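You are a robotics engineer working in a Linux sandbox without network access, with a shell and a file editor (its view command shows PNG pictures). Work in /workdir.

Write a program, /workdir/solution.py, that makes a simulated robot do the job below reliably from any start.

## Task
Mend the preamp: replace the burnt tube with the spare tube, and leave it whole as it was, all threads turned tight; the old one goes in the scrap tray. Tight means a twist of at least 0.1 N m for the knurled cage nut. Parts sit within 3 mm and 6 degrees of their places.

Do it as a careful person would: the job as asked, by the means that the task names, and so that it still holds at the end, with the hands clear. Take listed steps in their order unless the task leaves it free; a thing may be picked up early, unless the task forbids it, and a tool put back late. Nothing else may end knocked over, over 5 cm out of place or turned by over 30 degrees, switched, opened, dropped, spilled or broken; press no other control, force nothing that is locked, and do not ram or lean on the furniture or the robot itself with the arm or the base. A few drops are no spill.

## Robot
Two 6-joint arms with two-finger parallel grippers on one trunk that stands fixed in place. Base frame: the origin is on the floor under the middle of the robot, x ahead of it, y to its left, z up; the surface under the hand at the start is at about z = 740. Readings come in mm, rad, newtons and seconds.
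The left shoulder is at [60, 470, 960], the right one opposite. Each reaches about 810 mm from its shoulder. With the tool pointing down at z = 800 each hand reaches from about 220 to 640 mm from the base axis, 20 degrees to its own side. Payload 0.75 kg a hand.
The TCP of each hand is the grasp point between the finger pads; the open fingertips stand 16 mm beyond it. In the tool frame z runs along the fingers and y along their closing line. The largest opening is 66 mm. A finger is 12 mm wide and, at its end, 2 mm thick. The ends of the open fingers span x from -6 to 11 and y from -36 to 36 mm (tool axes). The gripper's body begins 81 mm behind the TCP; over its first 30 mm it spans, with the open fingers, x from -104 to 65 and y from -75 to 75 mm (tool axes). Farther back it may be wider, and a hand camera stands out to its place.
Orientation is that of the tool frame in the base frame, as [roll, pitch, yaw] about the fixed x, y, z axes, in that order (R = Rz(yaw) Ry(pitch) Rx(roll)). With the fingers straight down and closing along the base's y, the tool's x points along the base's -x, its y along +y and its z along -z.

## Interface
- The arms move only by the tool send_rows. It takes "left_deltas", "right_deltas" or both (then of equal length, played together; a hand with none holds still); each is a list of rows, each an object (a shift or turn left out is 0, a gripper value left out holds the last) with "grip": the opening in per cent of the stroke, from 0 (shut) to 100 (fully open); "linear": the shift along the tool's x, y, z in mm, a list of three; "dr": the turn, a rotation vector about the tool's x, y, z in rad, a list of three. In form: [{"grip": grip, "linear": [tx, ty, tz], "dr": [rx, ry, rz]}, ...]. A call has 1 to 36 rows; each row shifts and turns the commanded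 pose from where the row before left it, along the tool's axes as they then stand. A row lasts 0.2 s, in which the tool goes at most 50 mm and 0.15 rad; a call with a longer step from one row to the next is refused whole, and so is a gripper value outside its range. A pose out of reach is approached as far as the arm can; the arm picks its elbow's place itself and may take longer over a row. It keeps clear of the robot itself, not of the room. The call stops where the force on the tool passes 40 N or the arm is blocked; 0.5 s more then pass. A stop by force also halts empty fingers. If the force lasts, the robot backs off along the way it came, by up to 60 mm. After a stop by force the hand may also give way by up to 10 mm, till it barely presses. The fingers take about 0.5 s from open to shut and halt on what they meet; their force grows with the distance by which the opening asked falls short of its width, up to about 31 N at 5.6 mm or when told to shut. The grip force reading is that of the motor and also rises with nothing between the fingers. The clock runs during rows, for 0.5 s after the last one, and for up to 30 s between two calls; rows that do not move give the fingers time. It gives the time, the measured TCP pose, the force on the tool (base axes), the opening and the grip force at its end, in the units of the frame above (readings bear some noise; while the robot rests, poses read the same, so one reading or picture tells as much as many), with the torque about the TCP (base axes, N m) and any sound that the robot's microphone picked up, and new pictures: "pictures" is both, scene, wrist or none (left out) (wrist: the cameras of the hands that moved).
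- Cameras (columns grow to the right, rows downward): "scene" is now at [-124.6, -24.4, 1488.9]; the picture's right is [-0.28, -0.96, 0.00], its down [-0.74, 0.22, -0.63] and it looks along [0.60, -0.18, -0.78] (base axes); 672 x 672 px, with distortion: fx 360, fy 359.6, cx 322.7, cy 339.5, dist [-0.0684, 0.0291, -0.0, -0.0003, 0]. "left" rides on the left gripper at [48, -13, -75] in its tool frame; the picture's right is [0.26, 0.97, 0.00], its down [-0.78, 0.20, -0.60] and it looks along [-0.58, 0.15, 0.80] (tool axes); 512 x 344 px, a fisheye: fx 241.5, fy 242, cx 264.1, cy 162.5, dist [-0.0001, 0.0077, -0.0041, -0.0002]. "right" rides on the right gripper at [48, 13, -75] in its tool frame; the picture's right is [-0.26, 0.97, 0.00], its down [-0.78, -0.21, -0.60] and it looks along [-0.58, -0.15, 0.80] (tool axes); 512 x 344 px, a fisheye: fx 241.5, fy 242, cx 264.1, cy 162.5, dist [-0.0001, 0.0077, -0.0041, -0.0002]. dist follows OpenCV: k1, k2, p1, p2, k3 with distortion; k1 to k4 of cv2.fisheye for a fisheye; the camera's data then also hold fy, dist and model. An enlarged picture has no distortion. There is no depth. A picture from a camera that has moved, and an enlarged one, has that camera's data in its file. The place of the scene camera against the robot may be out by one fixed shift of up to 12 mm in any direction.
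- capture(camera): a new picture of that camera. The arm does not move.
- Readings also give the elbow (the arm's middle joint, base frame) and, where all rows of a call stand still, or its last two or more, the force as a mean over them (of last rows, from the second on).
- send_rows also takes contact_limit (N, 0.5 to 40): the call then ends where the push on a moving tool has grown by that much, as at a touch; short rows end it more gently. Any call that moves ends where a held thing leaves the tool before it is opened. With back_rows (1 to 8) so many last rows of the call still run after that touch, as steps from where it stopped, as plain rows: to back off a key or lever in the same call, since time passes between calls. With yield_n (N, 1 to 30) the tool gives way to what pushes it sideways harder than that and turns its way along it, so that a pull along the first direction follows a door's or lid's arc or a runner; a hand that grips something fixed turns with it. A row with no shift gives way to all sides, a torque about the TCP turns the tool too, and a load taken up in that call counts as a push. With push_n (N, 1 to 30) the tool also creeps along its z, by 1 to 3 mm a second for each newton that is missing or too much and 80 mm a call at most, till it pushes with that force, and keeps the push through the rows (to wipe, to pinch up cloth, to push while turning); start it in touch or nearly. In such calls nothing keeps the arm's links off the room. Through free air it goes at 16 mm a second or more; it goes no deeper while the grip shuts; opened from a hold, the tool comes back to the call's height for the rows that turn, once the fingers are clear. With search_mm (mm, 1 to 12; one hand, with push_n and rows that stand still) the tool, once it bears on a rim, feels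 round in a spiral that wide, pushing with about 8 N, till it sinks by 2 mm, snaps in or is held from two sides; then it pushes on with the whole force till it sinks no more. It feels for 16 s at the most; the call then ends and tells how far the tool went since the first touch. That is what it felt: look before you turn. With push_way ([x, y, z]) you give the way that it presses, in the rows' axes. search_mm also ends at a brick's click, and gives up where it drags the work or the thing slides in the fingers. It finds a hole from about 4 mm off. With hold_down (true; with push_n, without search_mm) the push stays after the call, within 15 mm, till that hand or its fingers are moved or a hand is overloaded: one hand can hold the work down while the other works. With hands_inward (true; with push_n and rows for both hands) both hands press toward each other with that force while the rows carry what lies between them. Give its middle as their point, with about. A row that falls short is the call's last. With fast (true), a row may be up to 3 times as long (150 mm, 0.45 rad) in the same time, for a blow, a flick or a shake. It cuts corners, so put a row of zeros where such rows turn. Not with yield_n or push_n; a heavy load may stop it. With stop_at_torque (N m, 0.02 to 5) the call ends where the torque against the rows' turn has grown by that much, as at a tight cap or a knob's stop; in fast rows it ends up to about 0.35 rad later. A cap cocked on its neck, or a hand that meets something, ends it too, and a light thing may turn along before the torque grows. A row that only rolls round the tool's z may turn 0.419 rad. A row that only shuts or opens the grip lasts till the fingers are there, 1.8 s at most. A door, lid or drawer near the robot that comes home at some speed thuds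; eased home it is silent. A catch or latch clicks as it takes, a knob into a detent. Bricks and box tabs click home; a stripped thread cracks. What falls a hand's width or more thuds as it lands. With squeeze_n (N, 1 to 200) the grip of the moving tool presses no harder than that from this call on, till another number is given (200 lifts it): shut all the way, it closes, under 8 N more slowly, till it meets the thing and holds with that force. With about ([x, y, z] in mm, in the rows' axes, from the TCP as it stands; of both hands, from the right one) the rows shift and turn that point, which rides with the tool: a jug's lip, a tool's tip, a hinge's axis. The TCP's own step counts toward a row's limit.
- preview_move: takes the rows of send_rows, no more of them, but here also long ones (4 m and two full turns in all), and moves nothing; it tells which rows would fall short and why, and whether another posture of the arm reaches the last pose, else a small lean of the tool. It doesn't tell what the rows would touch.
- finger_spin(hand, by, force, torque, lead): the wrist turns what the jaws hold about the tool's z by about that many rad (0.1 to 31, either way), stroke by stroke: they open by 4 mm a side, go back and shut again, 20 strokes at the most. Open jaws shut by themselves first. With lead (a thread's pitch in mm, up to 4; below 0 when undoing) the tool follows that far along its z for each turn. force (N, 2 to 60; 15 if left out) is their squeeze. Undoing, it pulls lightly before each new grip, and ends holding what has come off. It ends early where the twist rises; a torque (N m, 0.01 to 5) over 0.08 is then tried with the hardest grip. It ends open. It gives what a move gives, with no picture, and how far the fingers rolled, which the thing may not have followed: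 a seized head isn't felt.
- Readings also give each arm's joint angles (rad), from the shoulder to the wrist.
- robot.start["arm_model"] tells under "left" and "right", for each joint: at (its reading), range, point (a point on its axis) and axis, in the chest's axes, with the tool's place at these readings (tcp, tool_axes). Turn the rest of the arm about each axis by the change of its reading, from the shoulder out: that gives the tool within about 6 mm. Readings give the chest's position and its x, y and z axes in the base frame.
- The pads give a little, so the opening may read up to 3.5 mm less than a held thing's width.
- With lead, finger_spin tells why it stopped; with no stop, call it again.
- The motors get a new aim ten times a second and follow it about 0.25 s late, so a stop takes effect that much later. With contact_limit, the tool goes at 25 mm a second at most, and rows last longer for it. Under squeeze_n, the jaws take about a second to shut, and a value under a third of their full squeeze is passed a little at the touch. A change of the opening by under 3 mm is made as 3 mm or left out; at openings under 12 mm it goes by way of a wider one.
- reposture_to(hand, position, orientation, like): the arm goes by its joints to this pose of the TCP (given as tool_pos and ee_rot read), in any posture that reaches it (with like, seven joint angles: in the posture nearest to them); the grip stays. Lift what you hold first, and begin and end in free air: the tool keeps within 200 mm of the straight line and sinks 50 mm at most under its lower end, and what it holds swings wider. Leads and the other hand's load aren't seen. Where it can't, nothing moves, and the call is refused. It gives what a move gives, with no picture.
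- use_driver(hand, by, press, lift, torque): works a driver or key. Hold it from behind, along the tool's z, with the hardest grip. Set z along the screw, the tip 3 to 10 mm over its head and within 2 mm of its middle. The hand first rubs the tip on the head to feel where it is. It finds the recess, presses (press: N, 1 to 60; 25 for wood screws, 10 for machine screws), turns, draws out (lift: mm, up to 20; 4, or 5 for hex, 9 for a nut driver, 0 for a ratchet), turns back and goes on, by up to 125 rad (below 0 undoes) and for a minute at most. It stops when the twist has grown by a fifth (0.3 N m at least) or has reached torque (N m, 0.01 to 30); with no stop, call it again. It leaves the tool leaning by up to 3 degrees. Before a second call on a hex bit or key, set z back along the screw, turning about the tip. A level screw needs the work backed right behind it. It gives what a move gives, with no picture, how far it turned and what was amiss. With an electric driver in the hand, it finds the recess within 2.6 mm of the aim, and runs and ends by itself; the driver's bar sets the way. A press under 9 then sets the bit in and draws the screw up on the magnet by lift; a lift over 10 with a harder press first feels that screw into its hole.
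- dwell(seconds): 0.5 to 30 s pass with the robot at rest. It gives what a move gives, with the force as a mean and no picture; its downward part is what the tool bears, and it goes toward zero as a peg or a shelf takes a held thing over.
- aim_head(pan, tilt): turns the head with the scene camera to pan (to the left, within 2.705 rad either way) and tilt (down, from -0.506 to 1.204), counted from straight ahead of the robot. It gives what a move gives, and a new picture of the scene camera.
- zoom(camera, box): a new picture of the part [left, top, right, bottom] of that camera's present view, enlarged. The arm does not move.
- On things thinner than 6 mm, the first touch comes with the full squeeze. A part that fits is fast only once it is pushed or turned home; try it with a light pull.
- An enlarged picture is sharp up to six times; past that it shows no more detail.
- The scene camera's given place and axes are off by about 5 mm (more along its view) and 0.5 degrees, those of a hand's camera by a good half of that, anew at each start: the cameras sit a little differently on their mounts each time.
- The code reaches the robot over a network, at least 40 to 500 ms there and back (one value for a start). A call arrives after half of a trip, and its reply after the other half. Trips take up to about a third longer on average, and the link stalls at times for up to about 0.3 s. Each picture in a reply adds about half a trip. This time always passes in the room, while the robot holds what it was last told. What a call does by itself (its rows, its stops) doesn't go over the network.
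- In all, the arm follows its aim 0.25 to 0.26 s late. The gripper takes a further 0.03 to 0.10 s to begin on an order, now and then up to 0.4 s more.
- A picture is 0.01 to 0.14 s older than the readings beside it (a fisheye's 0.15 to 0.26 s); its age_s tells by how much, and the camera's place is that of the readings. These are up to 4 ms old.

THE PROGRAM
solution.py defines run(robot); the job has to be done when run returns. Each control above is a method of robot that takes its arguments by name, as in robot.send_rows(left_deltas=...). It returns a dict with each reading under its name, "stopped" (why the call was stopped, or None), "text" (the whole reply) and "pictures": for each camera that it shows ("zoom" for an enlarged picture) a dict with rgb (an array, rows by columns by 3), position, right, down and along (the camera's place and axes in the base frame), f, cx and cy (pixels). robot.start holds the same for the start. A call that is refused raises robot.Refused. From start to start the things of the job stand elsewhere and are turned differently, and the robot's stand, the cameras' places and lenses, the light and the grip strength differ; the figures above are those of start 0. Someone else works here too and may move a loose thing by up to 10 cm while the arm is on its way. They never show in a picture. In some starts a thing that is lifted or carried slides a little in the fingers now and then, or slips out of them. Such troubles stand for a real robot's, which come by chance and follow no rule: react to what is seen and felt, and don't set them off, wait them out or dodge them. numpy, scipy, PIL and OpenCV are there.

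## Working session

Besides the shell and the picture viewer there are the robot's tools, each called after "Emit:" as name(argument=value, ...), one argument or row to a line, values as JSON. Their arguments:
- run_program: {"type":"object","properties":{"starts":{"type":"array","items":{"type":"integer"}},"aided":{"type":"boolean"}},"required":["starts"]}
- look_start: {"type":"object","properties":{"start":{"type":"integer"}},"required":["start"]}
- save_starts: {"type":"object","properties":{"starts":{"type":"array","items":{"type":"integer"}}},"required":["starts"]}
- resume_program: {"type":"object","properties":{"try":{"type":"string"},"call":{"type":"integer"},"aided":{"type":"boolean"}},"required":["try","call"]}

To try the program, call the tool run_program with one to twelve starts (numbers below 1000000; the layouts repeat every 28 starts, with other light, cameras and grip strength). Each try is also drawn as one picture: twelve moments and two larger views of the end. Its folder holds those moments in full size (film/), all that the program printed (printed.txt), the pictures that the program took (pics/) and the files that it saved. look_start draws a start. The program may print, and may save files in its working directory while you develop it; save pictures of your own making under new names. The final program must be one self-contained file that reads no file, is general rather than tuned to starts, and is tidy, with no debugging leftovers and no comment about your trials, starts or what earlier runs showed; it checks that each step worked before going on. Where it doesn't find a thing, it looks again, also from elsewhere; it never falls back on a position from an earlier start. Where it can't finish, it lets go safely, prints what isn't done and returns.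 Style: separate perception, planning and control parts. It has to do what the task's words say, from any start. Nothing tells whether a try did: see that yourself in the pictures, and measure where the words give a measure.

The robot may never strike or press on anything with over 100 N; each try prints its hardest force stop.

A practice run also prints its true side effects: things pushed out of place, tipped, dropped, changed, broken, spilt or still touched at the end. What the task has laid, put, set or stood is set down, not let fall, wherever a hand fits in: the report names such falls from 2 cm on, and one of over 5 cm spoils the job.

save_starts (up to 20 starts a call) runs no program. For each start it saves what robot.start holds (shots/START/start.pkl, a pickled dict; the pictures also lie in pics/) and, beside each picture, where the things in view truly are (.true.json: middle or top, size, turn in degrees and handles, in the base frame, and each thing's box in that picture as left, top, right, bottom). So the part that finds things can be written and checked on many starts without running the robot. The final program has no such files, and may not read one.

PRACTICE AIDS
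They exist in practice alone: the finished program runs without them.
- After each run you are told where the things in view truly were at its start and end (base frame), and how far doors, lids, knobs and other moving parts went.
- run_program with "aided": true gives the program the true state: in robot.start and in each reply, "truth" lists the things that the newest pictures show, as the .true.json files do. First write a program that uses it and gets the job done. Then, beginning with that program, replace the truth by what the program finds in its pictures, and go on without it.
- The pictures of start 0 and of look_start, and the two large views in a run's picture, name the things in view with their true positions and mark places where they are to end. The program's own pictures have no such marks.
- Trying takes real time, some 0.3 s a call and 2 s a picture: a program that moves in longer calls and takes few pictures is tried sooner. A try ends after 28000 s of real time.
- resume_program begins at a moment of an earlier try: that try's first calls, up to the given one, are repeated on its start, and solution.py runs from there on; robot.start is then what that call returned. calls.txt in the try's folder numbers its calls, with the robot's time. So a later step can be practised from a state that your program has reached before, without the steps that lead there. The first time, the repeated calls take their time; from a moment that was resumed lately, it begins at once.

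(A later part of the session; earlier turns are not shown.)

```bash
cd /workdir && cat src/c_kin.py src/cc_plan.py
```

```text
# ======================================================================
# Planning: arm kinematics
# ======================================================================

JOINTS = [0, 1, 3, 4, 5, 6]
HAND_LENGTH = 200.0
USUAL_POSTURE = np.array([0, 0.6, 1.3, 0, 1.2, 0])
ELBOW_LEAST, ELBOW_EASY = 0.70, 0.76


class Kinematics:
    """The six moving joints of one arm, in the base frame."""

    def __init__(self, model, chest):
        self.zero = np.array(model["at"])[JOINTS]
        self.limits = np.array(model["range"])[JOINTS]
        self.points = carry(chest, np.array(model["point"])[JOINTS])
        self.axes = unit(np.array(model["axis"])[JOINTS]) @ chest[:3, :3].T
        axes = Rotation.from_matrix(np.array(model["tool_axes"], float).T).as_matrix()
        self.tool = chest @ pose(model["tcp"], axes)
        _, points, axes = self.chain(np.zeros(6))
        upper = points[2] - points[1]
        self.shoulder, self.mirror = points[1], np.where(np.abs(axes[:, 2]) > 0.5, np.sign(axes[:, 2]), 1)
        self.upper, self.crook, self.fore = norm(upper), np.arctan2(upper[0], upper[2]), norm(points[4] - points[2])

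    def chain(self, joints):
        """The tool's pose, and each joint's point and axis."""
        turns = Rotation.from_rotvec(self.axes * (joints - self.zero)[:, None]).as_matrix()
        frame, points, axes = np.eye(4), [], []
        for turn, point, axis in zip(turns, self.points, self.axes):
            points.append(carry(frame, point))
            axes.append(frame[:3, :3] @ axis)
            frame = frame @ pose(point - turn @ point, turn)
        return frame @ self.tool, np.array(points), np.array(axes)

    def forward(self, joints):
        return self.chain(joints)[0]

    def jacobian(self, joints):
        tool, points, axes = self.chain(joints)
        return np.vstack([np.cross(axes, tool[:3, 3] - points).T, axes.T])

    def postures(self, frames):
        """The joints for many tool poses at once, elbow up; a pose out of reach gets a straight elbow."""
        wrist = frames[:, :3, 3] - HAND_LENGTH * frames[:, :3, 2] - self.shoulder
        heading = np.arctan2(wrist[:, 1], wrist[:, 0])
        cosine = ((wrist ** 2).sum(1) - self.upper ** 2 - self.fore ** 2) / (2 * self.upper * self.fore)
        bend = np.arccos(np.clip(cosine, -1, 1))
        slant = np.arctan2(np.hypot(wrist[:, 0], wrist[:, 1]), wrist[:, 2])
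        slant -= np.arctan2(self.fore * np.sin(bend), self.upper + self.fore * np.cos(bend))
        forearm = Rotation.from_euler("ZY", np.c_[heading, slant + bend]).as_matrix()
        hand = forearm.transpose(0, 2, 1) @ frames[:, :3, :3]
        return self.mirror * np.c_[heading, slant - self.crook, bend + self.crook,
                                   np.arctan2(hand[:, 1, 2], hand[:, 0, 2]), np.arccos(np.clip(hand[:, 2, 2], -1, 1)),
                                   np.arctan2(hand[:, 2, 1], -hand[:, 2, 0])]

    def skeletons(self, postures):
        """The elbows, wrists and tool poses of many postures at once."""
        heading, slant, bend, *hand = (self.mirror * postures).T
        upper = Rotation.from_euler("ZY", np.c_[heading, slant + self.crook])
        forearm = Rotation.from_euler("ZY", np.c_[heading, slant + bend])
        elbows = self.shoulder + upper.apply(self.upper * Z)
        wrists = elbows + forearm.apply(self.fore * Z)
        frames = np.tile(np.eye(4), (len(postures), 1, 1))
        frames[:, :3, :3] = (forearm * Rotation.from_euler("ZYZ", np.transpose(hand))).as_matrix()
        frames[:, :3, 3] = wrists + HAND_LENGTH * frames[:, :3, 2]
        return elbows, wrists, frames

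    def inverse(self, goal, guess):
        """The joints for a tool pose near the guess, or None where there are none."""
        joints = np.array(guess, float)
        scale = np.array([1, 1, 1, 200, 200, 200.0])
        for _ in range(60):
            tool, points, axes = self.chain(joints)
            miss = twist_between(tool, goal) * scale
            if norm(miss) < 0.005:
                return joints
            slope = np.vstack([np.cross(axes, tool[:3, 3] - points).T, axes.T]) * scale[:, None]
            step = np.linalg.solve(slope.T @ slope + 4 * np.eye(6), slope.T @ miss)
            joints = joints + step * min(1.0, 0.4 / (np.abs(step).max() + 1e-9))
            joints[2] = max(joints[2], 0.03)
        return None


class ArmModel:
    """Where the tool truly is at given motor angles: a Kalman filter on the arm's errors.

    The state holds joint offsets, sag under gravity, a shift of the arm's foot, a misfit of
    the tool on the wrist, and a local rest that fades as the arm moves.
    """

    OFFSETS, SAG, FOOT, WRIST, LOCAL = slice(0, 6), slice(6, 9), slice(9, 12), slice(12, 18), slice(18, 24)
    LOCAL_SPREAD = np.array([0.8, 0.8, 0.9, 0.004, 0.004, 0.003])

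    def __init__(self, kinematics):
        self.kinematics = kinematics
        self.state = np.zeros(24)
        self.state[self.SAG] = 0.002, 0.002, 0.01
        spread = np.r_[0.018, 0.015, 0.02, 0.04, 0.035, 0.04, 0.001, 0.002, 0.01, 10, 10, 2,
                       0.5, 0.5, 0.5, 0.005, 0.005, 0.005, self.LOCAL_SPREAD]
        self.covariance = np.diag(spread ** 2)

    def _bend(self, joints, state):
        tool, points, axes = self.kinematics.chain(joints)
        weights = ((points[1] + points[2]) / 2, 8.0), ((points[2] + points[4]) / 2, 8.0), (carry(tool, -120 * Z), 9.0)
        bend = state[self.OFFSETS].copy()
        for link, joint in enumerate((1, 2, 4)):
            moment = sum((middle - points[joint]) * weight for middle, weight in weights[link:]) / 1000
            bend[joint] += state[self.SAG][link] * (axes[joint][1] * moment[0] - axes[joint][0] * moment[1])
        return bend

    def tool(self, joints, state=None):
        state = self.state if state is None else state
        frame = self.kinematics.forward(joints + self._bend(joints, state)) @ twist_pose(state[self.WRIST], 0 * Z)
        return shifted(twist_pose(state[self.LOCAL], frame[:3, 3]) @ frame, state[self.FOOT])

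    def joints_for(self, goal):
        frame = shifted(goal, -self.state[self.FOOT])
        frame = twist_pose(-self.state[self.LOCAL], frame[:3, 3]) @ frame @ twist_pose(-self.state[self.WRIST], 0 * Z)
        joints = self.kinematics.inverse(frame, self.kinematics.postures(frame[None])[0])
        return None if joints is None else joints - self._bend(joints - self.state[self.OFFSETS], self.state)

    def postures(self, frames):
        """Rough motor angles for many tool poses."""
        postures = self.kinematics.postures(shifted(frames, -self.state[self.FOOT])) - self._bend(USUAL_POSTURE, self.state)
        postures[:, 5] = wrap(postures[:, 5])
        return postures

    def skeletons(self, postures):
        elbows, wrists, frames = self.kinematics.skeletons(postures + self._bend(USUAL_POSTURE, self.state))
        foot = self.state[self.FOOT]
        return elbows + foot, wrists + foot, shifted(frames, foot)

    def span(self, elbow):
        """Where the shoulder is, and how far the wrist is from it at this reading of the elbow."""
        points = self.kinematics.chain(np.array([0, 0, elbow + self.state[2], 0, 0, 0]))[1]
        return points[1] + self.state[self.FOOT] + self.state[self.LOCAL][:3], norm(points[4] - points[1])

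    def moved(self, distance):
        keep = np.exp(-distance / 120.0)
        self.state[self.LOCAL] *= keep
        self.covariance[self.LOCAL, :] *= keep
        self.covariance[:, self.LOCAL] *= keep
        self.covariance[self.LOCAL, self.LOCAL] += np.diag(self.LOCAL_SPREAD ** 2) * (1 - keep ** 2)

    def doubt(self, joints, pivot):
        """How the state moves the hand about pivot, and the covariance of that motion."""
        back = inv(self.tool(joints))
        columns = []
        for nudge in np.eye(24) * 1e-5:
            motion = self.tool(joints, self.state + nudge) @ back
            columns.append(np.r_[carry(motion, pivot) - pivot, rotvec(motion[:3, :3])] / 1e-5)
        slope = np.array(columns).T
        return slope, slope @ self.covariance @ slope.T

    def learn(self, slope, doubt, twist, covariance):
        gain = self.covariance @ slope.T @ np.linalg.inv(doubt)
        self.state += gain @ twist
        self.covariance -= gain @ (doubt - covariance) @ gain.T



# ======================================================================
# Planning: clearance, grasps, places and routes
# ======================================================================

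PAD = np.array([2.5, 0, 8.0])


def balls(points, radius):
    return np.c_[points, np.full(len(points), radius)]


HAND_BALLS = np.vstack([
    balls(lattice((-20, 12), (-68, 68), (-84, -96), 14), 13),
    balls(lattice((28, 56), (-17, 17), (-80, -85), 14), 13),
    balls(lattice((-94, -74), (-17, 17), -102, 14), 14),
    balls(lattice((-110, -40), (-17, 17), (-118, -132), 18), 15),
    balls(lattice(0, 0, (-135, -200), 22), 48)])


def finger_balls(opening):
    """Points on both fingers, for the clearance test."""
    sections = [(15, -1.1, 8.4, 2.4), (7, -4, 10, 6), (-2, -7, 11.7, 10), (-12, -11, 13.6, 14.7), (-24, -15, 16, 20),
                (-38, -21, 29, 28), (-50, -28, 29, 29), (-68, -28, 22, 29)]
    points = [lattice((low, high), side * (opening / 2 + np.array([0, outer])), z, 12)
              for side in (-1, 1) for z, low, high, outer in sections]
    return balls(np.vstack(points), 1.5)


def thing_balls(thing):
    """Points on a thing's bulk, in its own frame."""
    found = []
    for solid in thing.bulk:
        if isinstance(solid, Box):
            points = lattice(*zip(solid.low, solid.high), 16)
            found.append(balls(points[solid.distance(points) > -0.1], 0))
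        else:
            radius = min(solid.radius, np.ptp(solid.zs) / 2)
            found += [balls(circle(solid.radius - radius, z, *solid.middle), radius)
                      for z in np.linspace(solid.zs[0] + radius, solid.zs[1] - radius, 3)]
    return np.unique(np.vstack(found).round(2), axis=0)


def moved_balls(frame, spheres):
    return np.c_[carry(frame, spheres[:, :3]), spheres[:, 3]]


def clearances(arm, postures, spheres, obstacles):
    """The least gap between the obstacles and the arm with these spheres on its tool, for each posture."""
    elbows, wrists, frames = arm.model.skeletons(postures)
    parts = np.linspace(0.1, 1, 7)[None, :, None]
    points = np.concatenate([spheres[:, :3] @ frames[:, :3, :3].transpose(0, 2, 1) + frames[:, None, :3, 3],
                             wrists[:, None] + parts * (elbows - wrists)[:, None]], 1)
    radii = np.r_[spheres[:, 3], np.full(parts.size, 42.0)]
    gaps = points[..., 2] - radii - TABLE + 4
    for thing in obstacles:
        local = carry(inv(thing.frame), points)
        near = thing.extent.distance(local) - radii < 60
        if near.any():
            closest = np.min([solid.distance(local[near]) for solid in thing.bulk], axis=0)
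            gaps[near] = np.minimum(gaps[near], closest - np.broadcast_to(radii, near.shape)[near])
    return gaps.min(1)


def strain(arm, postures):
    """How awkward each posture is; infinite where the arm cannot work in it."""
    limits = arm.kinematics.limits
    room = np.minimum(postures - limits[:, 0], limits[:, 1] - postures)
    cost = 1.5 * ramp(postures[:, 2], 1.15, ELBOW_EASY) ** 2 + ramp(room, 0.5, 0.1).sum(1)
    cost += 0.25 * postures[:, 3] ** 2 + 0.02 * postures[:, 5] ** 2 + 2 * ramp(postures[:, 4], 0.7, 0.3) ** 2
    cost += 2 * ramp(postures[:, 2], 2.1, 2.7)
    usable = (postures[:, 2] > ELBOW_EASY) & (room.min(1) > 0.12) & (postures[:, 4] > 0.3) & (np.abs(postures[:, 3]) < 2.2)
    return np.where(usable, cost, np.inf)


class Options:
    """Poses that a thing could be taken from or put in, each with a cost; rise is the straight way over them."""

    def __init__(self, frames, costs=0.0, rise=45.0):
        self.frames = np.array(frames).reshape(-1, 4, 4)
        self.costs, self.rise = np.broadcast_to(costs, len(self.frames)), rise

    def best(self, arm, grasp, opening, obstacles, limit=np.inf):
        """The least cost at which the arm serves one of the poses with this grasp, and that pose."""
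        if not len(self.frames):
            return np.inf, None
        low, high = (arm.model.postures(shifted(self.frames @ grasp, Z * height)) for height in (1.5, self.rise))
        costs = self.costs + np.maximum(strain(arm, low), strain(arm, high))
        costs[np.abs(low - high).max(1) > 1.5] = np.inf
        order, best = np.argsort(costs), (limit, None)
        tips, body = finger_balls(opening), HAND_BALLS
        for first in range(0, min(len(order), 400), 16):
            batch = order[first:first + 16]
            batch = batch[costs[batch] < best[0]]
            if not len(batch):
                break
            postures = np.vstack([low[batch], (low[batch] + high[batch]) / 2])
            gaps = [clearances(arm, postures, spheres, obstacles).reshape(2, -1).min(0) for spheres in (tips, body)]
            totals = costs[batch] + 2 * ramp(gaps[0], 5, 0) + 2 * ramp(gaps[1], 20, 0)
            totals[np.minimum(*gaps) < 0] = np.inf
            if totals.min() < best[0]:
                best = totals.min(), self.frames[batch[totals.argmin()]]
        return (np.inf, None) if best[1] is None else best


def pad_grasp(height, yaw, pitch, short=0.0):
    """A tool pose in a thing's frame with the pads on its upright axis."""
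    return upright(Z * height, yaw, pitch) @ pose(-PAD - Z * short)


def grasps_of(thing):
    """Tool poses in the thing's frame, each with a cost."""
    if isinstance(thing, Nut):
        return [(upright(Z * 16, 0) @ pose(-0.5 * X), 0.0)]
    if isinstance(thing, Tube):
        return [(pad_grasp(height, 0, pitch * DEG, short), (abs(pitch) / 70) ** 2 + short / 2)
                for pitch in range(-100, 101, 10) for height, short in ((53, 0), (46, 0), (46, 3))]
    height = CAGE_TOP + 9.5 if isinstance(thing, Cage) else 9.0
    return [(pad_grasp(height, yaw * DEG, pitch * DEG), ((pitch - 18) / 25) ** 2)
            for yaw in (-90, 90) for pitch in (-20, -10, 0, 10, 20, 30, 40)]


def spun(frame, turns):
    return [frame @ flat(0 * Z, turn) for turn in turns]


def likenesses(thing, frame, rise=45.0):
    """The poses in which the thing is just as it is at frame."""
    if isinstance(thing, Tube) and abs(frame[2, 2]) < 0.7:
        rolls = np.array([0, -9, 9, -18, 18, -27, 27]) * DEG
        return Options(spun(frame, np.r_[rolls, rolls + np.pi]), np.tile(np.abs(rolls) * 6, 2), rise)
    return Options([frame] if isinstance(thing, (Bar, Cage)) else spun(frame, angles(24)), 0.0, rise)


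def tray_places(tray):
    """The tube in the tray, lying or with its tip still raised."""
    frames, costs = [], []
    for tilt in np.array([2, 12, 22, 32]) * DEG:
        lowest = max(9 * np.cos(tilt), 14.5 * np.cos(tilt) - 11.5 * np.sin(tilt))
        lying = pose((-38.5, 0, TRAY_FLOOR + lowest), rot(Y * (np.pi / 2 - tilt)))
        for turn in np.array([0, -15, 15, -30, 30]) * DEG:
            for yaw in (turn, turn + np.pi):
                frames += spun(tray.frame @ flat(0 * Z, yaw) @ lying, (0, np.pi))
                costs += [8 * tilt ** 2 + 2 * turn ** 2] * 2
    return Options(frames, costs)


def parking_places(thing, free, others, near):
    """Spots on the bare table, the better the more room they leave round the other things."""
    spots = lattice((230, 620), (-400, 760), TABLE, 30)
    spots = spots[free.distance(spots) > 30]
    outline = moved_balls(thing.rest, thing_balls(thing))
    height = (outline[:, 2] + outline[:, 3]).max()
    outline = outline[ConvexHull(outline[:, :2], qhull_options="QJ").vertices]
    outline = np.vstack([outline + part * (np.roll(outline, 1, 0) - outline) for part in (0, 0.25, 0.5, 0.75)])
    frames, costs = [], []
    for yaw in angles(12):
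        points = spots[:, None] + carry(flat(0 * Z, yaw), outline[:, :3] * [1, 1, 0]) + 8 * Z
        room = (free.distance(points) - outline[:, 3]).min(1)
        cost = 6 * ramp(room, 55, 15) ** 2 + np.linalg.norm(spots[:, :2] - near[:2], axis=1) / 400
        for other in others:
            gap = (other.extent.distance(carry(inv(other.frame), points)) - outline[:, 3]).min(1)
            cost += 4 * ramp(gap, other.berth + 1.4 * height, 20) ** 2
            room = np.minimum(room, gap - 10)
        for spot, spot_cost in zip(spots[room > 15], cost[room > 15]):
            variants = spun(flat(spot, yaw) @ thing.rest, (0, np.pi) if isinstance(thing, Tube) else (0,))
            frames += variants
            costs += [spot_cost] * len(variants)
    return Options(frames, costs)


def mount_poses(hand, free, obstacles):
    """Tool poses at which the hand's camera sees its fingertips against bare table, the best first."""
    poses = np.array([upright(point, yaw, 25 * DEG) for point in lattice((260, 520), (-360, 560), TABLE + 130, 40)
                      for yaw in angles(8)])
    postures = hand.model.postures(poses)
    eyes = np.array([carry(frame, hand.mount[:3, 3]) for frame in poses])
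    sights = poses[:, :3, 3] + 10 * poses[:, :3, 2] - eyes
    room = free.distance(eyes + sights * (TABLE - eyes[:, 2:]) / sights[:, 2:])
    costs = strain(hand, postures) + 6 * ramp(room, 130, 30) + np.abs(postures - hand.joints).sum(1) / 6
    order = np.argsort(costs)[:60]
    gaps = clearances(hand, postures[order], np.vstack([HAND_BALLS, finger_balls(66)]), obstacles)
    return poses[order[(gaps > 55) & np.isfinite(costs[order])]]


def lookout(hands, point, obstacles):
    """The hand and the tool pose from which its camera best sees round a point of the table, or None."""
    best = (np.inf, None)
    turns = np.array([upright(0 * Z, yaw, pitch * DEG) for yaw in angles(8) for pitch in (-25, 0, 25)])
    for hand in hands:
        poses = shifted(turns, point) @ pose(-hand.mount[:3, 3] - 320 * unit((-0.25, 0, 1)))
        postures = hand.model.postures(poses)
        slant = 1 + poses[:, 2, :3] @ unit((-0.25, 0, 1))
        costs = strain(hand, postures) + 12 * slant + np.abs(postures - hand.joints).sum(1) / 12
        costs[clearances(hand, postures, np.vstack([HAND_BALLS, finger_balls(66)]), obstacles) < 35] = np.inf
        if costs.min() < best[0]:
            best = costs.min(), (hand, poses[costs.argmin()])
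    return best[1]


class Carry:
    """One pick and place: the thing is taken as if turned by turn, with the tool at grasp in that frame."""

    def __init__(self, cost, hand, turn, grasp, goal):
        self.cost, self.hand, self.turn, self.grasp, self.goal = cost, hand, turn, grasp, goal


def plan_carry(hands, thing, goals, obstacles):
    """The cheapest way to take the thing and put it at one of the goals, or None."""
    best, starts = None, likenesses(thing, thing.frame, thing.rise if thing.bearer else 45.0)
    for hand in hands:
        for grasp, cost in grasps_of(thing):
            limit = (best.cost if best else np.inf) - cost
            taking, start = starts.best(hand, grasp, thing.opening, obstacles, limit)
            if start is not None:
                putting, goal = goals.best(hand, grasp, thing.opening, obstacles, limit - taking)
                if goal is not None:
                    best = Carry(cost + taking + putting, hand, inv(thing.frame) @ start, grasp, goal)
    return best


def relay_places(hands, thing, places, goals, obstacles):
    """The places, each dearer by what it costs to carry the thing on from there to one of the goals."""
    onward = np.full(len(places.frames), np.inf)
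    for hand in hands:
        for grasp, cost in grasps_of(thing):
            cost += goals.best(hand, grasp, thing.opening, obstacles)[0]
            if np.isfinite(cost):
                tools = places.frames @ grasp
                steep = ramp(-tools[:, 2, 2], 0.75, 0.55) * 6
                strains = [strain(hand, hand.model.postures(shifted(tools, Z * height))) for height in (0, places.rise)]
                onward = np.minimum(onward, cost + steep + np.maximum(*strains))
    if isinstance(thing, Tube):
        onward = np.repeat(onward.reshape(-1, 2).min(1), 2)
    usable = np.isfinite(onward)
    return Options(places.frames[usable], (places.costs + 2 * onward)[usable])


def plan_route(arm, goal, obstacles, pace):
    """Postures that take the tool straight up, across in joint space, and straight down to goal."""
    spheres = np.vstack([HAND_BALLS, finger_balls(arm.opening)])
    if arm.held:
        spheres = np.vstack([spheres, moved_balls(arm.held.place, thing_balls(arm.held))])
    end = arm.solve(goal)
    if end is None:
        raise Setback(f"the {arm.side} hand cannot reach {goal[:3, 3].round()}")
    legs = []
    for posture in (arm.joints, end):
        frame, ladder = arm.model.tool(posture), {0: [posture]}
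        for height in (45, 100, 170, 250):
            try:
                ladder[height] = [posture, *arm.line([shifted(frame, Z * height)], min(pace, 22), posture)]
            except Setback:
                break
        legs.append(ladder)
    best = (-np.inf, None)
    for up, down in sorted(itertools.product(*legs), key=sum):
        across = arm.arc(legs[0][up][-1], legs[1][down][-1], pace)
        gap = clearances(arm, np.array([legs[0][up][-1], *across]), spheres, obstacles).min()
        if gap > best[0] + 2:
            best = gap, legs[0][up][1:] + across + legs[1][down][-2::-1]
        if gap > 22:
            break
    if best[0] < 2:
        raise Setback(f"the {arm.side} hand has no free way to {goal[:3, 3].round()}")
    return best[1]
```

```bash
cd /workdir && cat src/d_hand.py
```

```text
# ======================================================================
# Control: one arm with its gripper and camera
# ======================================================================

STROKE = 66.0
STIFFNESS = np.array([110.0, 120.0, 220.0, 42.0, 60.0, 14.0])
SELF_STEERING = {"push_n", "yield_n"}
STRETCH = np.array([0, -0.5, 1, 0, -0.5, 0])
ROLL = np.eye(6)[5]


class Link:
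    """The line to the robot; it hands each reply's readings to both hands."""

    def __init__(self, robot):
        self.robot, self.reply, self.hands, self.moving, self.sounds = robot, robot.start, [], False, ""

    def call(self, control, **arguments):
        """Pictures are older than the readings beside them, so the arms come to rest before one is taken."""
        if self.moving and control in ("capture", "zoom"):
            self.call("dwell", seconds=0.5)
        self.moving = control in ("send_rows", "aim_head")
        try:
            reply = getattr(self.robot, control)(**arguments)
        except self.robot.Refused as refusal:
            raise Setback(f"the robot refused {control}: {refusal}") from refusal
        if "left_tool_pos" in reply:
            self.reply = reply
            self.sounds += "".join(line for line in reply["text"].splitlines() if line.startswith("heard"))
            for hand in self.hands:
                hand.read(reply)
        return reply


class Arm:
    """Moves one soft arm. Each motor's aim is led ahead of its joint by what friction and load take."""

    def __init__(self, link, side):
        self.link, self.side, self.sign = link, side, 1 if side == "left" else -1
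        start = link.reply
        chest = pose(start["chest position"], np.array(start["chest axes"], float).T)
        self.kinematics = Kinematics(link.robot.start["arm_model"][side], chest)
        self.model = ArmModel(self.kinematics)
        self.joints, self.held = None, None
        self.read(start)
        self.aim = self.felt_aim()
        link.hands.append(self)

    def read(self, reply):
        turn = Rotation.from_euler("xyz", reply[self.side + "_ee_rot"]).as_matrix()
        told = pose(reply[self.side + "_tool_pos"], turn)
        joints = np.array(reply[self.side + "_joint angles"], float)[JOINTS]
        scale = np.array([6, 6, 6, 900, 900, 900.0])
        slope = self.kinematics.jacobian(joints) * scale[:, None]
        miss = twist_between(self.kinematics.forward(joints), told) * scale
        joints += np.linalg.solve(slope.T @ slope + 1500.0 ** 2 * np.eye(6), slope.T @ miss)
        if self.joints is not None:
            self.model.moved(norm((joints - self.joints) * [500, 500, 330, 200, 200, 100]))
        self.joints = joints
        self.opening = float(reply[self.side + "_grip_width"])
        self.squeeze = float(reply[self.side + "_grip_force"])
        self.force = np.array(reply[self.side + "_wrist_force"], float)
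        self.torque = np.array(reply[self.side + "_ft_torque"], float)

    @property
    def frame(self):
        return self.model.tool(self.joints)

    @property
    def position(self):
        return self.frame[:3, 3]

    def miss(self, goal):
        return twist_between(self.frame, goal)

    def band(self, joints):
        """The leads at which each joint just moves backwards and forwards, with what the hand holds."""
        return self.friction(joints) + (self.lead_for(joints, self.held.weight * Z) if self.held else 0)

    def friction(self, joints):
        points = self.kinematics.chain(joints)[1]
        reach = norm((points[4] - points[1])[:2])
        return np.array([[-3.5, -14 - 0.062 * reach, -12.5, -2.5, -5.5, -4], [2.5, -2.5, 2.5, 3.5, 3.5, 4]]) / 1000

    def felt_aim(self):
        """The motors' aim as their torques tell it."""
        _, points, axes = self.kinematics.chain(self.joints)
        torques = np.r_[(np.cross(points[4] - points[:3], self.force) * axes[:3]).sum(1) / 1000,
                        axes[3:] @ self.torque]
        return self.joints + self.friction(self.joints).mean(0) - (torques - [0, 0.7, 0.2, 0, 0, 0]) / STIFFNESS

    def within_reach(self, goal, elbow=ELBOW_LEAST):
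        """The goal, leaned about the grasp point as far as is needed to keep the elbow bent."""
        shoulder, span = self.model.span(elbow)
        for _ in range(6):
            arm = carry(goal, -HAND_LENGTH * Z) - shoulder
            axis = np.cross(goal[:3, 2], unit(arm))
            if norm(arm) < span + 0.01 or norm(axis) < 0.2:
                break
            goal = twist_pose(np.r_[0, 0, 0, axis * (norm(arm) - span) / HAND_LENGTH / (axis @ axis)], goal[:3, 3]) @ goal
        return goal

    def solve(self, goal):
        """Motor angles that truly put the tool at goal, or None."""
        joints = self.model.joints_for(self.within_reach(goal))
        if joints is None:
            return None
        joints[5] = wrap(joints[5])
        limits = self.kinematics.limits
        return joints if ((joints > limits[:, 0] + 0.04) & (joints < limits[:, 1] - 0.04)).all() else None

    def rows(self, aims):
        """Rows through the aims, split where a step is too long for one."""
        rows, before = [], self.aim
        for aim in aims:
            step = twist_between(self.kinematics.forward(before), self.kinematics.forward(aim))
            only_rolls = np.abs(aim - before)[:5].max() < 1e-9
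            count = int(max(norm(step[:3]) / 46, norm(step[3:]) / (0.41 if only_rolls else 0.143))) + 1
            frames = [self.kinematics.forward(before + (aim - before) * part / count) for part in range(count + 1)]
            for first, second in zip(frames, frames[1:]):
                step = inv(first) @ second
                row = {"linear": step[:3, 3].tolist(), "dr": rotvec(step[:3, :3]).tolist()}
                rows.append({"dr": [0.0, 0.0, row["dr"][2]]} if only_rolls else row)
            before = aim
        return rows

    def send(self, rows, aim=None, **options):
        """Plays rows that end at aim; tells whether all of them ran."""
        whole = True
        for first in range(0, len(rows), 36):
            reply = self.link.call("send_rows", **{self.side + "_deltas": rows[first:first + 36]}, **options)
            if reply["stopped"] or "out of reach" in reply["text"]:
                whole = False
                break
        if not whole or SELF_STEERING & set(options):
            self.aim = self.felt_aim()
        elif aim is not None:
            self.aim = aim
        if self.held and not self.feels(self.held):
            self.held.lose()
            name, self.held = self.held.name, None
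            raise Setback(f"the {name} has slipped out of the fingers")
        return whole

    def feels(self, thing):
        return self.opening > thing.width - 5

    def drive(self, aims, rest=0, **options):
        return self.send(self.rows(aims) + [{}] * rest, aims[-1], **options)

    def lead_for(self, joints, force):
        """The further lead that makes the tool push with force."""
        return self.kinematics.jacobian(joints)[:3].T @ force / 1000 / STIFFNESS

    def follow(self, postures, push=None, rest=0, **options):
        """Takes the joints through the postures; with push (N) the tool is expected to touch something."""
        start, band = self.joints, self.band(self.joints)
        lead, before, aims = np.clip(self.aim - start, *band), start, []
        for joints in postures:
            way, band = joints - before, self.band(joints)
            lead = lead + np.clip(np.where(way > 0, band[1], band[0]) - lead, -30 * abs(way), 30 * abs(way))
            aims.append(joints + lead + (0 if push is None else self.lead_for(joints, push)))
            before = joints
        whole = self.drive(aims, rest, **options)
        if whole and push is None:
            self.forgive_stretch()
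            arrived = (np.abs(self.joints - start) > 0.004) & (np.abs(lead - band).min(0) < 0.001)
            self.aim = self.aim + np.where(arrived, 0.5, 0) * (self.joints + lead - self.aim)
            self.aim = np.clip(self.aim, self.joints + band[0] - 0.012, self.joints + band[1] + 0.012)
        return whole

    def forgive_stretch(self):
        """The robot solves a nearly stretched arm loosely; the elbow shows by how much."""
        lead, band = (self.aim - self.joints)[2], self.band(self.joints)[:, 2]
        self.aim = self.aim - STRETCH * (lead - np.clip(lead, *band))

    def line(self, goals, pace, start=None):
        """Postures along straight lines through the goals, at most pace mm apart."""
        postures = [self.joints if start is None else start]
        frame = self.model.tool(postures[0])
        for goal in goals:
            twist = twist_between(frame, goal)
            count = int(max(norm(twist[:3]) / pace, norm(twist[3:]) / min(0.12, pace / 150))) + 1
            for part in (np.arange(count) + 1) / count:
                joints = self.solve(twist_pose(twist * part, frame[:3, 3]) @ frame)
                if joints is None or np.abs(joints - postures[-1]).max() > 1.0:
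                    raise Setback(f"the {self.side} hand cannot reach {goal[:3, 3].round()}")
                postures.append(joints)
            frame = goal
        return postures[1:]

    def glide(self, *goals, pace=20.0, **options):
        return self.follow(self.line(goals, pace), **options)

    def arc(self, start, end, pace):
        """Postures along a straight line in joint space."""
        frames = self.kinematics.skeletons(np.linspace(start, end, 13))[2]
        steps = np.array([twist_between(before, after) for before, after in zip(frames, frames[1:])])
        length = np.linalg.norm(steps[:, :3], axis=1).max() / pace
        turn = np.linalg.norm(steps[:, 3:], axis=1).max() / min(0.125, pace / 240)
        return list(np.linspace(start, end, int(12 * max(length, turn)) + 2)[1:])

    def press(self, force, rest=1, steps=2):
        """Pushes with about this force (N) beyond the friction; tells how far the tool gave way along it."""
        start, band = self.position, self.band(self.joints)
        lead = self.lead_for(self.joints, force)
        slack = band.mean(0) + np.clip(8 * lead, *(band - band.mean(0)))
        self.drive([self.joints + slack + lead * (i + 1) / steps for i in range(steps)], rest)
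        return float((self.position - start) @ unit(force))

    def feel_in(self):
        """Lets the held thing, which bears on a rim, feel round for the hole under a light push."""
        self.send([{}] * 3, push_n=3, search_mm=5, push_way=(-self.frame[2, :3]).tolist())

    def relax(self, *then, **options):
        """Aims at the middle of each joint's friction, where the arm neither pushes nor creeps, then plays rows."""
        aim = self.joints + self.band(self.joints).mean(0)
        return self.send(self.rows([aim]) + list(then), aim, **options)

    def correction(self, goal, point, tolerances):
        """What is amiss, and the step of the fewest and finest joints that mends it (None when all is well)."""
        across, height, tilt = tolerances
        weights = across / np.array([across, across, height, tilt, tilt, tilt])
        here, goal = carry(self.frame, point), self.within_reach(goal)
        miss = np.r_[carry(goal, point) - here, self.miss(goal)[3:]] * weights
        slope = self.kinematics.jacobian(self.joints)
        slope[:3] += np.cross(slope[3:].T, here - self.position).T
        slope *= weights[:, None]
        choices = [[3, 4, 5], [0, 3, 4, 5], [0, 1, 3, 4, 5], [0, 2, 3, 4, 5], [0, 1, 2, 3, 4, 5]]
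        stretched = self.joints[2] < ELBOW_LEAST - 0.08 and norm(miss[3:]) < 3 * across
        if max(norm(miss[:2]), abs(miss[2]), 0 if stretched else norm(miss[3:])) < across:
            return miss / weights, None
        for used in choices[:3] if stretched else choices:
            step = np.zeros(6)
            step[used] = np.linalg.solve(slope[:, used].T @ slope[:, used] + 9 * np.eye(len(used)),
                                         slope[:, used].T @ miss)
            if norm(miss - slope @ step) < 0.7 * across:
                break
        return miss / weights, step

    def settle(self, goal, point=0 * Z, across=0.5, height=1.2, tilt=0.012, tries=7):
        """Brings a point of the tool to where goal has it; the last millimetres are the wrist's."""
        for attempt in range(tries + 1):
            lenience = 1 if attempt < tries - 1 else 3
            miss, step = self.correction(goal, point, (across, height * lenience, tilt * lenience))
            if step is None or attempt == tries:
                return miss
            start, band = self.joints, self.band(self.joints)
            moving = np.abs(step) > 0.0008
            lead = np.where(moving, np.where(step > 0, band[1], band[0]), band.mean(0))
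            if self.drive([start + step * moving + lead], rest=1):
                self.forgive_stretch()
                self.aim = self.aim + np.where(moving, 0.6, 0) * np.clip(self.joints + lead - self.aim, -0.012, 0.012)

    @property
    def wrist(self):
        """The last joint's angle, counted anticlockwise as seen from behind the hand."""
        return self.sign * self.joints[5]

    def roll(self, angle, pace=0.41, first=(), push=0 * Z, **options):
        """Turns the last joint alone, all others relaxed but for the push; first are rows to play before."""
        relaxed = self.joints + self.band(self.joints).mean(0) + self.lead_for(self.joints, push)
        count = int(abs(angle) / pace) + 1
        aims = [relaxed + ROLL * self.sign * angle * i / count for i in range(count + 1)]
        rows = self.rows(aims)
        return self.send(rows[:1] + list(first) + rows[1:], aims[-1], **options)

    def wind(self, angle):
        """Turns the last joint on by a small angle; tells the twist (N m) that it then meets."""
        self.drive([self.aim + ROLL * self.sign * angle], rest=2)
        return float(np.sign(angle) * self.torque @ self.kinematics.forward(self.joints)[:3, 2])


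def grip_row(opening):
    return {"grip": float(np.clip(100 * opening / STROKE, 0, 100))}


class Hand(Arm):
    """An arm with its fingers and its camera."""

    def __init__(self, link, side):
        super().__init__(link, side)
        picture = link.call("capture", camera=side)["pictures"][side]
        self.lens = View(picture)
        self.mount = inv(self.kinematics.forward(self.joints)) @ self.lens.frame

    def grip(self, opening, rest=0, **options):
        return self.send([grip_row(opening)] + [{}] * rest, **options)

    def fingers(self, margin=1.5):
        return finger_solids(self.opening, margin=margin), self.frame

    def view(self, box=None, finest=np.inf):
        if box is None:
            view = View(self.link.call("capture", camera=self.side)["pictures"][self.side])
        else:
            view = View(self.link.call("zoom", camera=self.side, box=list(box))["pictures"]["zoom"], finest)
        view.frame = self.frame @ self.mount
        return view

    def close_view(self, points):
        """An enlarged picture of these points, or the plain one where they fill most of it."""
        self.lens.frame = self.frame @ self.mount
        return self.view(self.lens.box_round(points, 24, 110), 4 * norm(points.mean(0) - self.lens.eye))

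    def find_mount(self, openings=(66, 24)):
        """Measures where the camera sits against the fingertips."""
        views = []
        for opening in openings:
            self.grip(opening, rest=1)
            views.append((self.view((150, 50, 380, 204)), self.opening))
        spread, supports = np.array([2.5, 2.5, 2.5, 0.005, 0.005, 0.005]), []
        doubt, pivot = np.diag(spread ** 2), self.mount[:3, 3].copy()
        for view, opening in views:
            view.frame = self.mount
            bodies = [(finger_solids(opening, BLACK), np.eye(4))]
            start = None if supports else search_picture(view, bodies, [], 12 * Z, 36)
            fit = fit_edges(view, bodies, [], pivot, doubt, (24, 14, 8, 5, 3), start=start)
            supports.append(fit.support)
            if fit.holds(0.6):
                self.mount, doubt = inv(fit.motion) @ self.mount, fit.covariance
        return min(supports) >= 0.6

    def register(self, view, landmarks, others, pivot, loose, least=40, widest=54, support=0.45):
        """Corrects the arm's model by where the landmarks show in its camera's view.

        loose is how far they may have moved on the table (mm); the result is their share of the
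        correction, or None where the picture does not show them.
        """
        slope, doubt = self.model.doubt(self.joints, pivot)
        own = np.diag(np.square([loose, loose, 0, 0, 0, min(loose / 50, 0.15)]))
        doubt, others = doubt + own, [*others, self.fingers(2.5)]
        blur = view.focal[0] * np.sqrt(np.trace(doubt[:3, :3])) / norm(pivot - view.eye)
        rolls = (-0.07, -0.035, 0, 0.035, 0.07) if doubt[5, 5] > 0.02 ** 2 else (0,)
        start = search_picture(view, landmarks, others, pivot, min(widest, 3 * blur), rolls) if min(widest, blur) > 5 else None
        fit = fit_edges(view, landmarks, others, pivot, doubt, (12, 8, 5, 3), start=start)
        if not fit.holds(support, least):
            return None
        self.model.learn(slope, doubt, -fit.twist, fit.covariance)
        view.frame = self.frame @ self.mount
        return twist_pose(own @ np.linalg.solve(doubt, fit.twist), pivot)

    def outline(self):
        """Rough solids of the whole arm, for what it hides from the scene camera."""
        (elbow,), (wrist,), _ = self.model.skeletons(self.joints[None])
        bodies = [([Box((-35, 35), (-65, 65), (-80, 20), UNKNOWN), Box((-40, 70), (-85, 85), (-110, -65), UNKNOWN),
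                    Box((-125, 45), (-45, 45), (-235, -88), UNKNOWN)], self.frame)]
        for start, end in ((self.kinematics.shoulder, elbow), (elbow, wrist)):
            turn = Rotation.align_vectors([unit(end - start)], [Z])[0].as_matrix()
            bodies.append(([Cylinder(0, 0, 55, (-40, norm(end - start) + 30), UNKNOWN)], pose(start, turn)))
        return bodies
```

```bash
cd /workdir && cat src/e_bench.py src/g_job.py
```

```text
# ======================================================================
# Perception: what is known of the bench, and the looks that keep it true
# ======================================================================

LIKELY = 0.82


class Bench:
    def __init__(self, link, hands):
        self.link, self.hands = link, hands
        self.preamp = Preamp("preamp")
        self.tubes = [Tube("tube", pose((0, y, TUBE_FOOT)), self.preamp) for y in SOCKET_YS]
        self.bar = Bar("clamp bar", pose(Z * BAR_FOOT), self.preamp)
        self.cage = Cage("cage", pose(Z * CAGE_FOOT), self.preamp)
        self.nuts = [Nut(name, pose((0, y, NUT_FOOT)), self.preamp)
                     for name, y in (("right nut", -POST_Y), ("left nut", POST_Y))]
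        self.spare, self.tray, self.stand = Tube("spare tube"), Tray("scrap tray"), Stand("tube stand")
        self.leaflet, self.trunk = Leaflet("leaflet"), Trunk("trunk", np.eye(4))
        self.movable = [self.tray, self.stand, self.cage, self.bar, *self.nuts, *self.tubes, self.spare]
        self.scene_fix, self.wide, self.free = np.eye(4), None, FreeTable()

    def things(self, *without):
        """All things whose place is known."""
        return [thing for thing in (self.preamp, self.leaflet, self.trunk, *self.movable)
                if thing.known and thing not in without]

    def obstacles(self, *without):
        return [thing for thing in self.things(*without) if thing.bearer not in self.hands]

    def bodies(self, *without):
        return [thing.body for thing in self.things(*without)]

    def assembly(self):
        return [self.preamp, *(thing for thing in self.movable if thing.bearer is self.preamp)]

    def arms(self):
        return [body for hand in self.hands for body in hand.outline()]

    def covers(self, *without):
        """What may hide a thing on the table from the scene camera."""
        tall = [thing for thing in self.things(*without) if thing.corners[:, 2].max() > TABLE + 45]
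        return [(thing.bulk, thing.frame) for thing in tall] + self.arms()

    def scene_view(self, points=None):
        box = None if points is None else self.wide.box_round(points, 10, 112)
        if box is None:
            view = self.wide = View(self.link.call("capture", camera="scene")["pictures"]["scene"])
        else:
            view = View(self.link.call("zoom", camera="scene", box=box)["pictures"]["zoom"])
        view.frame = self.scene_fix @ view.frame
        return view

    def find_preamp(self):
        """Finds the preamp with the scene camera; its known size also tells that camera's height and tilt."""
        preamp, before, closed = self.preamp, self.preamp.place, self.cage.bearer is self.preamp
        arms = self.arms()
        shades = Shades(self.scene_view(), arms)
        for score, spot in shades.matches(preamp.closed_marks if closed else preamp.marks, BENCH, angles(60), cell=4):
            if score < 0.7:
                break
            preamp.lay(spot)
            view, parts = self.scene_view(preamp.corners), self.assembly()
            bodies = [part.body for part in parts]
            start = search_picture(view, bodies, arms, preamp.middle, 30, (-0.03, 0, 0.03), stride=3)
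            fit = fit_edges(view, bodies, arms, preamp.middle, (15, 15, 8, 0.009, 0.009, 0.06), (16, 10, 6, 4, 3), start=start)
            if fit.holds(0.33, 100):
                seen = fit.motion @ preamp.frame
                preamp.lay(seen)
                self.scene_fix = preamp.frame @ inv(seen) @ self.scene_fix
                return True
        preamp.place = before
        return False

    def find_leaflet(self):
        shades = Shades(self.scene_view(), self.covers(self.leaflet))
        behind = square(self.preamp.frame @ pose(X * 230), 170)
        yaws = yaw_of(self.preamp.frame) + np.arange(-36, 37, 4) * DEG
        self.leaflet.lay(shades.matches(self.leaflet.marks, behind, yaws, cell=4, count=1)[0][1])

    def survey(self):
        """Checks with the scene camera that what lies on the table is still there, and looks for what is not."""
        shades = Shades(self.scene_view(), self.covers())
        for thing in self.movable:
            if thing.bearer is not None:
                continue
            shades.cover(self.covers(thing))
            if thing.place is not None:
                yaws = yaw_of(thing.spot) + np.array([-6, 0, 6]) * DEG
                if (shades.share_seen(thing.marks, thing.spot) < 0.85
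                        or shades.matches(thing.marks, square(thing.spot, 9), yaws, count=1)[0][0] > LIKELY):
                    continue
            self.search(thing, shades, BENCH, self.scene_view)
        shades.cover(self.covers())
        self.free.update(shades, np.vstack([thing.corners for thing in self.obstacles(self.trunk, self.leaflet)]))

    def find_on_seat(self, part):
        """Takes a lost part to be on its seat, loosely, where the scene camera shows it there."""
        part.bearer, part.place = self.preamp, shifted(part.seat, Z * part.perch)
        view, others = self.scene_view(part.corners), [*self.bodies(part), *self.arms()]
        fit = fit_edges(view, [part.body], others, part.middle, (1.5, 1.5, 4, 0.04, 0.04, 0.02), (14, 10, 6, 4, 3))
        if not fit.holds(0.6):
            part.bearer, part.place = None, None
        elif not isinstance(part, Nut):
            part.put(fit.motion @ part.frame)

    def scan(self, hand, thing, point):
        """Looks for a thing round a point of the table with a hand's camera."""
        covers = [(other.bulk, other.frame) for other in self.things(thing) if other.middle[2] > TABLE + 40]
        return self.search(thing, Shades(hand.view(), [*covers, hand.fingers(3)]), square(pose(point), 220), hand.close_view)

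    def search(self, thing, shades, area, close_view):
        """Lays the thing where the picture shows its marks and a close view best bears out its edges."""
        before, others = thing.place, self.things(thing)
        last, best = thing.last if before is None else before, (0.0, None)
        tall = [(other.bulk, other.frame) for other in others if other.middle[2] > TABLE + 40]
        for score, spot in shades.matches(thing.marks, area, yaws_of(thing), count=4):
            taken = any(type(other) is type(thing) and norm(other.middle[:2] - spot[:2, 3]) < 18 for other in others)
            if score < LIKELY - 0.1 or taken or best[0] > 0.45:
                continue
            thing.lay(spot)
            view = close_view(thing.corners)
            close = Shades(view, tall, shades.table)
            spot = close.matches(thing.marks, square(spot, 14), yaws_of(thing, 6 * DEG), cell=2, count=1)[0][1]
            spots = spun(spot, (0, np.pi) if isinstance(thing, Tube) else (0,))
            support, score = lay_by_picture(thing, spots, close, [other.body for other in others])
            if support > np.interp(score, (0.55, 0.62, 0.78), (1, 0.65, 0.4)) and support * score > best[0]:
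                best = support * score, thing.spot
        if best[1] is None:
            thing.place = before
            return False
        reversed_ = thing.period == np.pi and last is not None and last[:3, 0] @ best[1][:3, 0] < 0
        thing.lay(best[1] @ flat(0 * Z, np.pi * reversed_))
        thing.doubt = 5.0
        return True

    def bearings(self, hand):
        """Lets the hand find itself against the preamp; tells whether it did."""
        parts = self.assembly()
        pivot = carry(self.preamp.frame, Z * 90)
        others = self.bodies(*parts)
        motion = hand.register(hand.view(), [part.body for part in parts], others, pivot, self.preamp.doubt)
        if motion is not None:
            self.preamp.lay(motion @ self.preamp.frame)
            self.preamp.doubt = 0.2
        return motion is not None

    def locate(self, hand, thing):
        """Measures with the hand's camera where a thing on the table lies; tells whether it is there."""
        view, before, others = hand.close_view(thing.corners), thing.place, self.bodies(thing)
        shades = Shades(view, [hand.fingers(3)])
        if thing.doubt > 2:
            yaws = yaw_of(thing.spot) + (np.arange(-16, 17, 4) * DEG if thing.period else np.zeros(1))
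            marked = shades.matches(thing.marks, square(thing.spot, 24), yaws, cell=2, count=1)
            lay_by_picture(thing, (thing.spot, marked[0][1]), shades, [*others, hand.fingers(2.5)])
            thing.doubt = 8.0
        support = np.interp(shades.score(thing.marks, thing.spot), (0.5, 0.75), (0.6, 0.25))
        motion = hand.register(view, [thing.body], others, thing.middle, thing.doubt, 16, 0, support)
        if motion is None:
            thing.place = before
            return False
        thing.lay(motion @ thing.spot)
        thing.doubt = 1.0
        return True

    def measure_hold(self, hand):
        """Measures how the held thing sits in the fingers, also after a long slide; tells whether the picture showed it."""
        thing, axes = hand.held, np.kron(np.eye(2), hand.frame[:3, :3])
        view = hand.view() if isinstance(thing, (Bar, Cage)) else hand.close_view(thing.corners)
        others, pivot = [*self.bodies(thing), hand.fingers(1.5)], carry(hand.frame, PAD)

        def fitted(slide, x=0.0, z=0.0, pitch=0.0):
            spread = np.array([slide, 0.4, slide, 0.02, 0.03 * slide, 0.015])
            start = twist_pose(axes @ (x, 0, z, 0, pitch, 0), pivot)
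            return fit_edges(view, [thing.body], others, pivot, axes @ np.diag(spread ** 2) @ axes.T, (14, 10, 6, 4, 3), start=start)

        fit = fitted(thing.doubt)
        if not fit.holds(0.62, 16):
            starts = itertools.product((-7, 0, 7), (0, 6), (-0.2, 0, 0.2))
            slid = max((fitted(7, *start) for start in starts), key=lambda fit: fit.merit)
            fit = slid if slid.merit > 1.25 * fit.merit and slid.holds(0.55, 16) else fit
        if fit.holds(0.45, 16):
            thing.put(fit.motion @ thing.frame)
            thing.doubt = 0.7
        return fit.holds(0.45, 16)

    def measure_seat(self, hand, part):
        """How far (mm, rad) a part that has been let go is from its place on the preamp; None where it does not show."""
        view, rest = hand.view(), [thing for thing in self.assembly() if thing is not part]
        others = [*self.bodies(*self.assembly()), hand.fingers(2.5)]
        pivot = carry(self.preamp.frame, Z * 90)
        motion = hand.register(view, [thing.body for thing in rest], [*others, (part.bulk, part.frame)], pivot, self.preamp.doubt)
        if motion is not None:
            self.preamp.lay(motion @ self.preamp.frame)
        others += [thing.body for thing in rest]
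        fit = fit_edges(view, [part.body], others, part.middle, (1.5, 1.5, 4, 0.03, 0.03, 0.02), (14, 10, 6, 4, 3))
        return fit.twist if fit.holds(0.45, 16) else None

    def burnt_tube(self):
        """The tube whose dome has gone milky, or None where the picture leaves a doubt."""
        view = self.scene_view(np.vstack([tube.corners for tube in self.tubes]))
        mottles = [mottle(view, tube) for tube in self.tubes]
        least, second = np.sort(mottles)[:2]
        return self.tubes[int(np.argmin(mottles))] if least < 0.6 * second else None


# ======================================================================
# Control: the job, step by step
# ======================================================================

TRIES_PER_STEP = 4


class Job(Worker):
    """Picks each step from where the parts are, so that it can go on after any setback."""

    def __init__(self, robot):
        super().__init__(robot)
        self.uncalibrated, self.burnt = list(self.hands), None

    def steps_left(self):
        """What remains to be done, in its order: each step's name, its method and that method's arguments."""
        bench, steps = self.bench, []
        if self.uncalibrated:
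            steps.append(("find the things on the bench", self.orient))
        if not bench.spare.seated:
            steps += [(f"take the {part.name} off", self.remove, part)
                      for part in (*bench.nuts, bench.cage, bench.bar) if part.bearer is not None or not part.known]
        if self.burnt is None or self.burnt.bearer is not bench.tray:
            steps.append(("lay the burnt tube in the scrap tray", self.scrap))
        for part in (bench.spare, bench.bar, bench.cage):
            if steps or not part.seated:
                steps.append((f"fit the {part.name}", self.fit, part))
        opened = bool(steps)
        return steps + [(f"screw the {nut.name} tight", self.fasten, nut)
                        for nut in bench.nuts[::-1] if opened or not nut.seated]

    def orient(self):
        bench = self.bench
        self.find_preamp()
        bench.find_leaflet()
        bench.survey()
        bench.preamp.doubt = 0.2
        while self.uncalibrated:
            self.calibrate(self.uncalibrated[0])
            self.uncalibrated.pop(0)
        for thing in (bench.spare, bench.tray):
            if thing.place is None:
                self.find(thing)

    def remove(self, part):
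        if not part.known:
            return self.find(part)
        if isinstance(part, Nut) and part.bearer is self.bench.preamp:
            self.unscrew(part)
        self.bench.survey()
        places = self.parking(part)
        self.set_down(self.fetch(part, places, self.hands), places)

    def scrap(self):
        bench = self.bench
        if self.burnt is None:
            self.withdraw()
            self.burnt = bench.burnt_tube()
            if self.burnt is None:
                raise Setback("the burnt tube cannot be told from the others")
            bench.spare.seat = self.burnt.seat
        self.find(bench.tray)
        if self.burnt.place is None:
            self.find(self.burnt)
        places = tray_places(bench.tray)
        self.set_down(self.fetch(self.burnt, places, self.hands), places, bench.tray)

    def fit(self, part):
        self.find(part)
        places = likenesses(part, self.bench.preamp.frame @ part.seat, part.rise)
        self.seat(self.fetch(part, places, self.hands), places)

    def fasten(self, nut):
        if nut.bearer is self.bench.preamp and nut.place[2, 3] > NUT_FOOT + THREAD - 0.2:
            self.unscrew(nut)
        if nut.bearer is not self.bench.preamp:
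            self.find(nut)
            self.screw_on(self.fetch(nut, self.parking(nut), [self.hand_for(nut)]))
        self.tighten(nut)

    def recover(self):
        """After a setback: lets go of what is not being carried, clears the view and looks at the preamp afresh."""
        bench = self.bench
        for hand in self.hands:
            if not hand.held and hand.squeeze > 5:
                hand.relax(grip_row(hand.opening + 11), {})
        self.find_preamp()
        bench.preamp.doubt = 3.0
        for part in bench.movable:
            if part.seat is not None and part.last is not None and not part.known:
                if norm((part.last - bench.preamp.frame @ part.seat)[:2, 3]) < 40:
                    bench.find_on_seat(part)

    def work(self):
        failures, shaken = [], False
        while self.steps_left():
            name, step, *arguments = self.steps_left()[0]
            if failures.count(name) == TRIES_PER_STEP:
                return
            try:
                if shaken:
                    self.recover()
                shaken = False
                step(*arguments)
            except Setback as setback:
                print(f"Setback while trying to {name}: {setback}.")
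                failures.append(name)
                shaken = True

    def leave(self):
        """Sets down whatever is still held and takes the hands away."""
        for hand in self.hands:
            try:
                if hand.held:
                    self.set_down(hand, self.parking(hand.held))
                elif hand.squeeze > 5:
                    hand.relax(grip_row(hand.opening + 11), {})
                if not self.at_home(hand):
                    self.go(hand, self.home_of(hand))
            except Setback as setback:
                print(f"The {hand.side} hand is not clear: {setback}.")


def run(robot):
    job = Job(robot)
    job.work()
    job.leave()
    left = [name for name, *_ in job.steps_left()]
    print("Not done: " + "; ".join(left) + "." if left else "The preamp is mended.")
```

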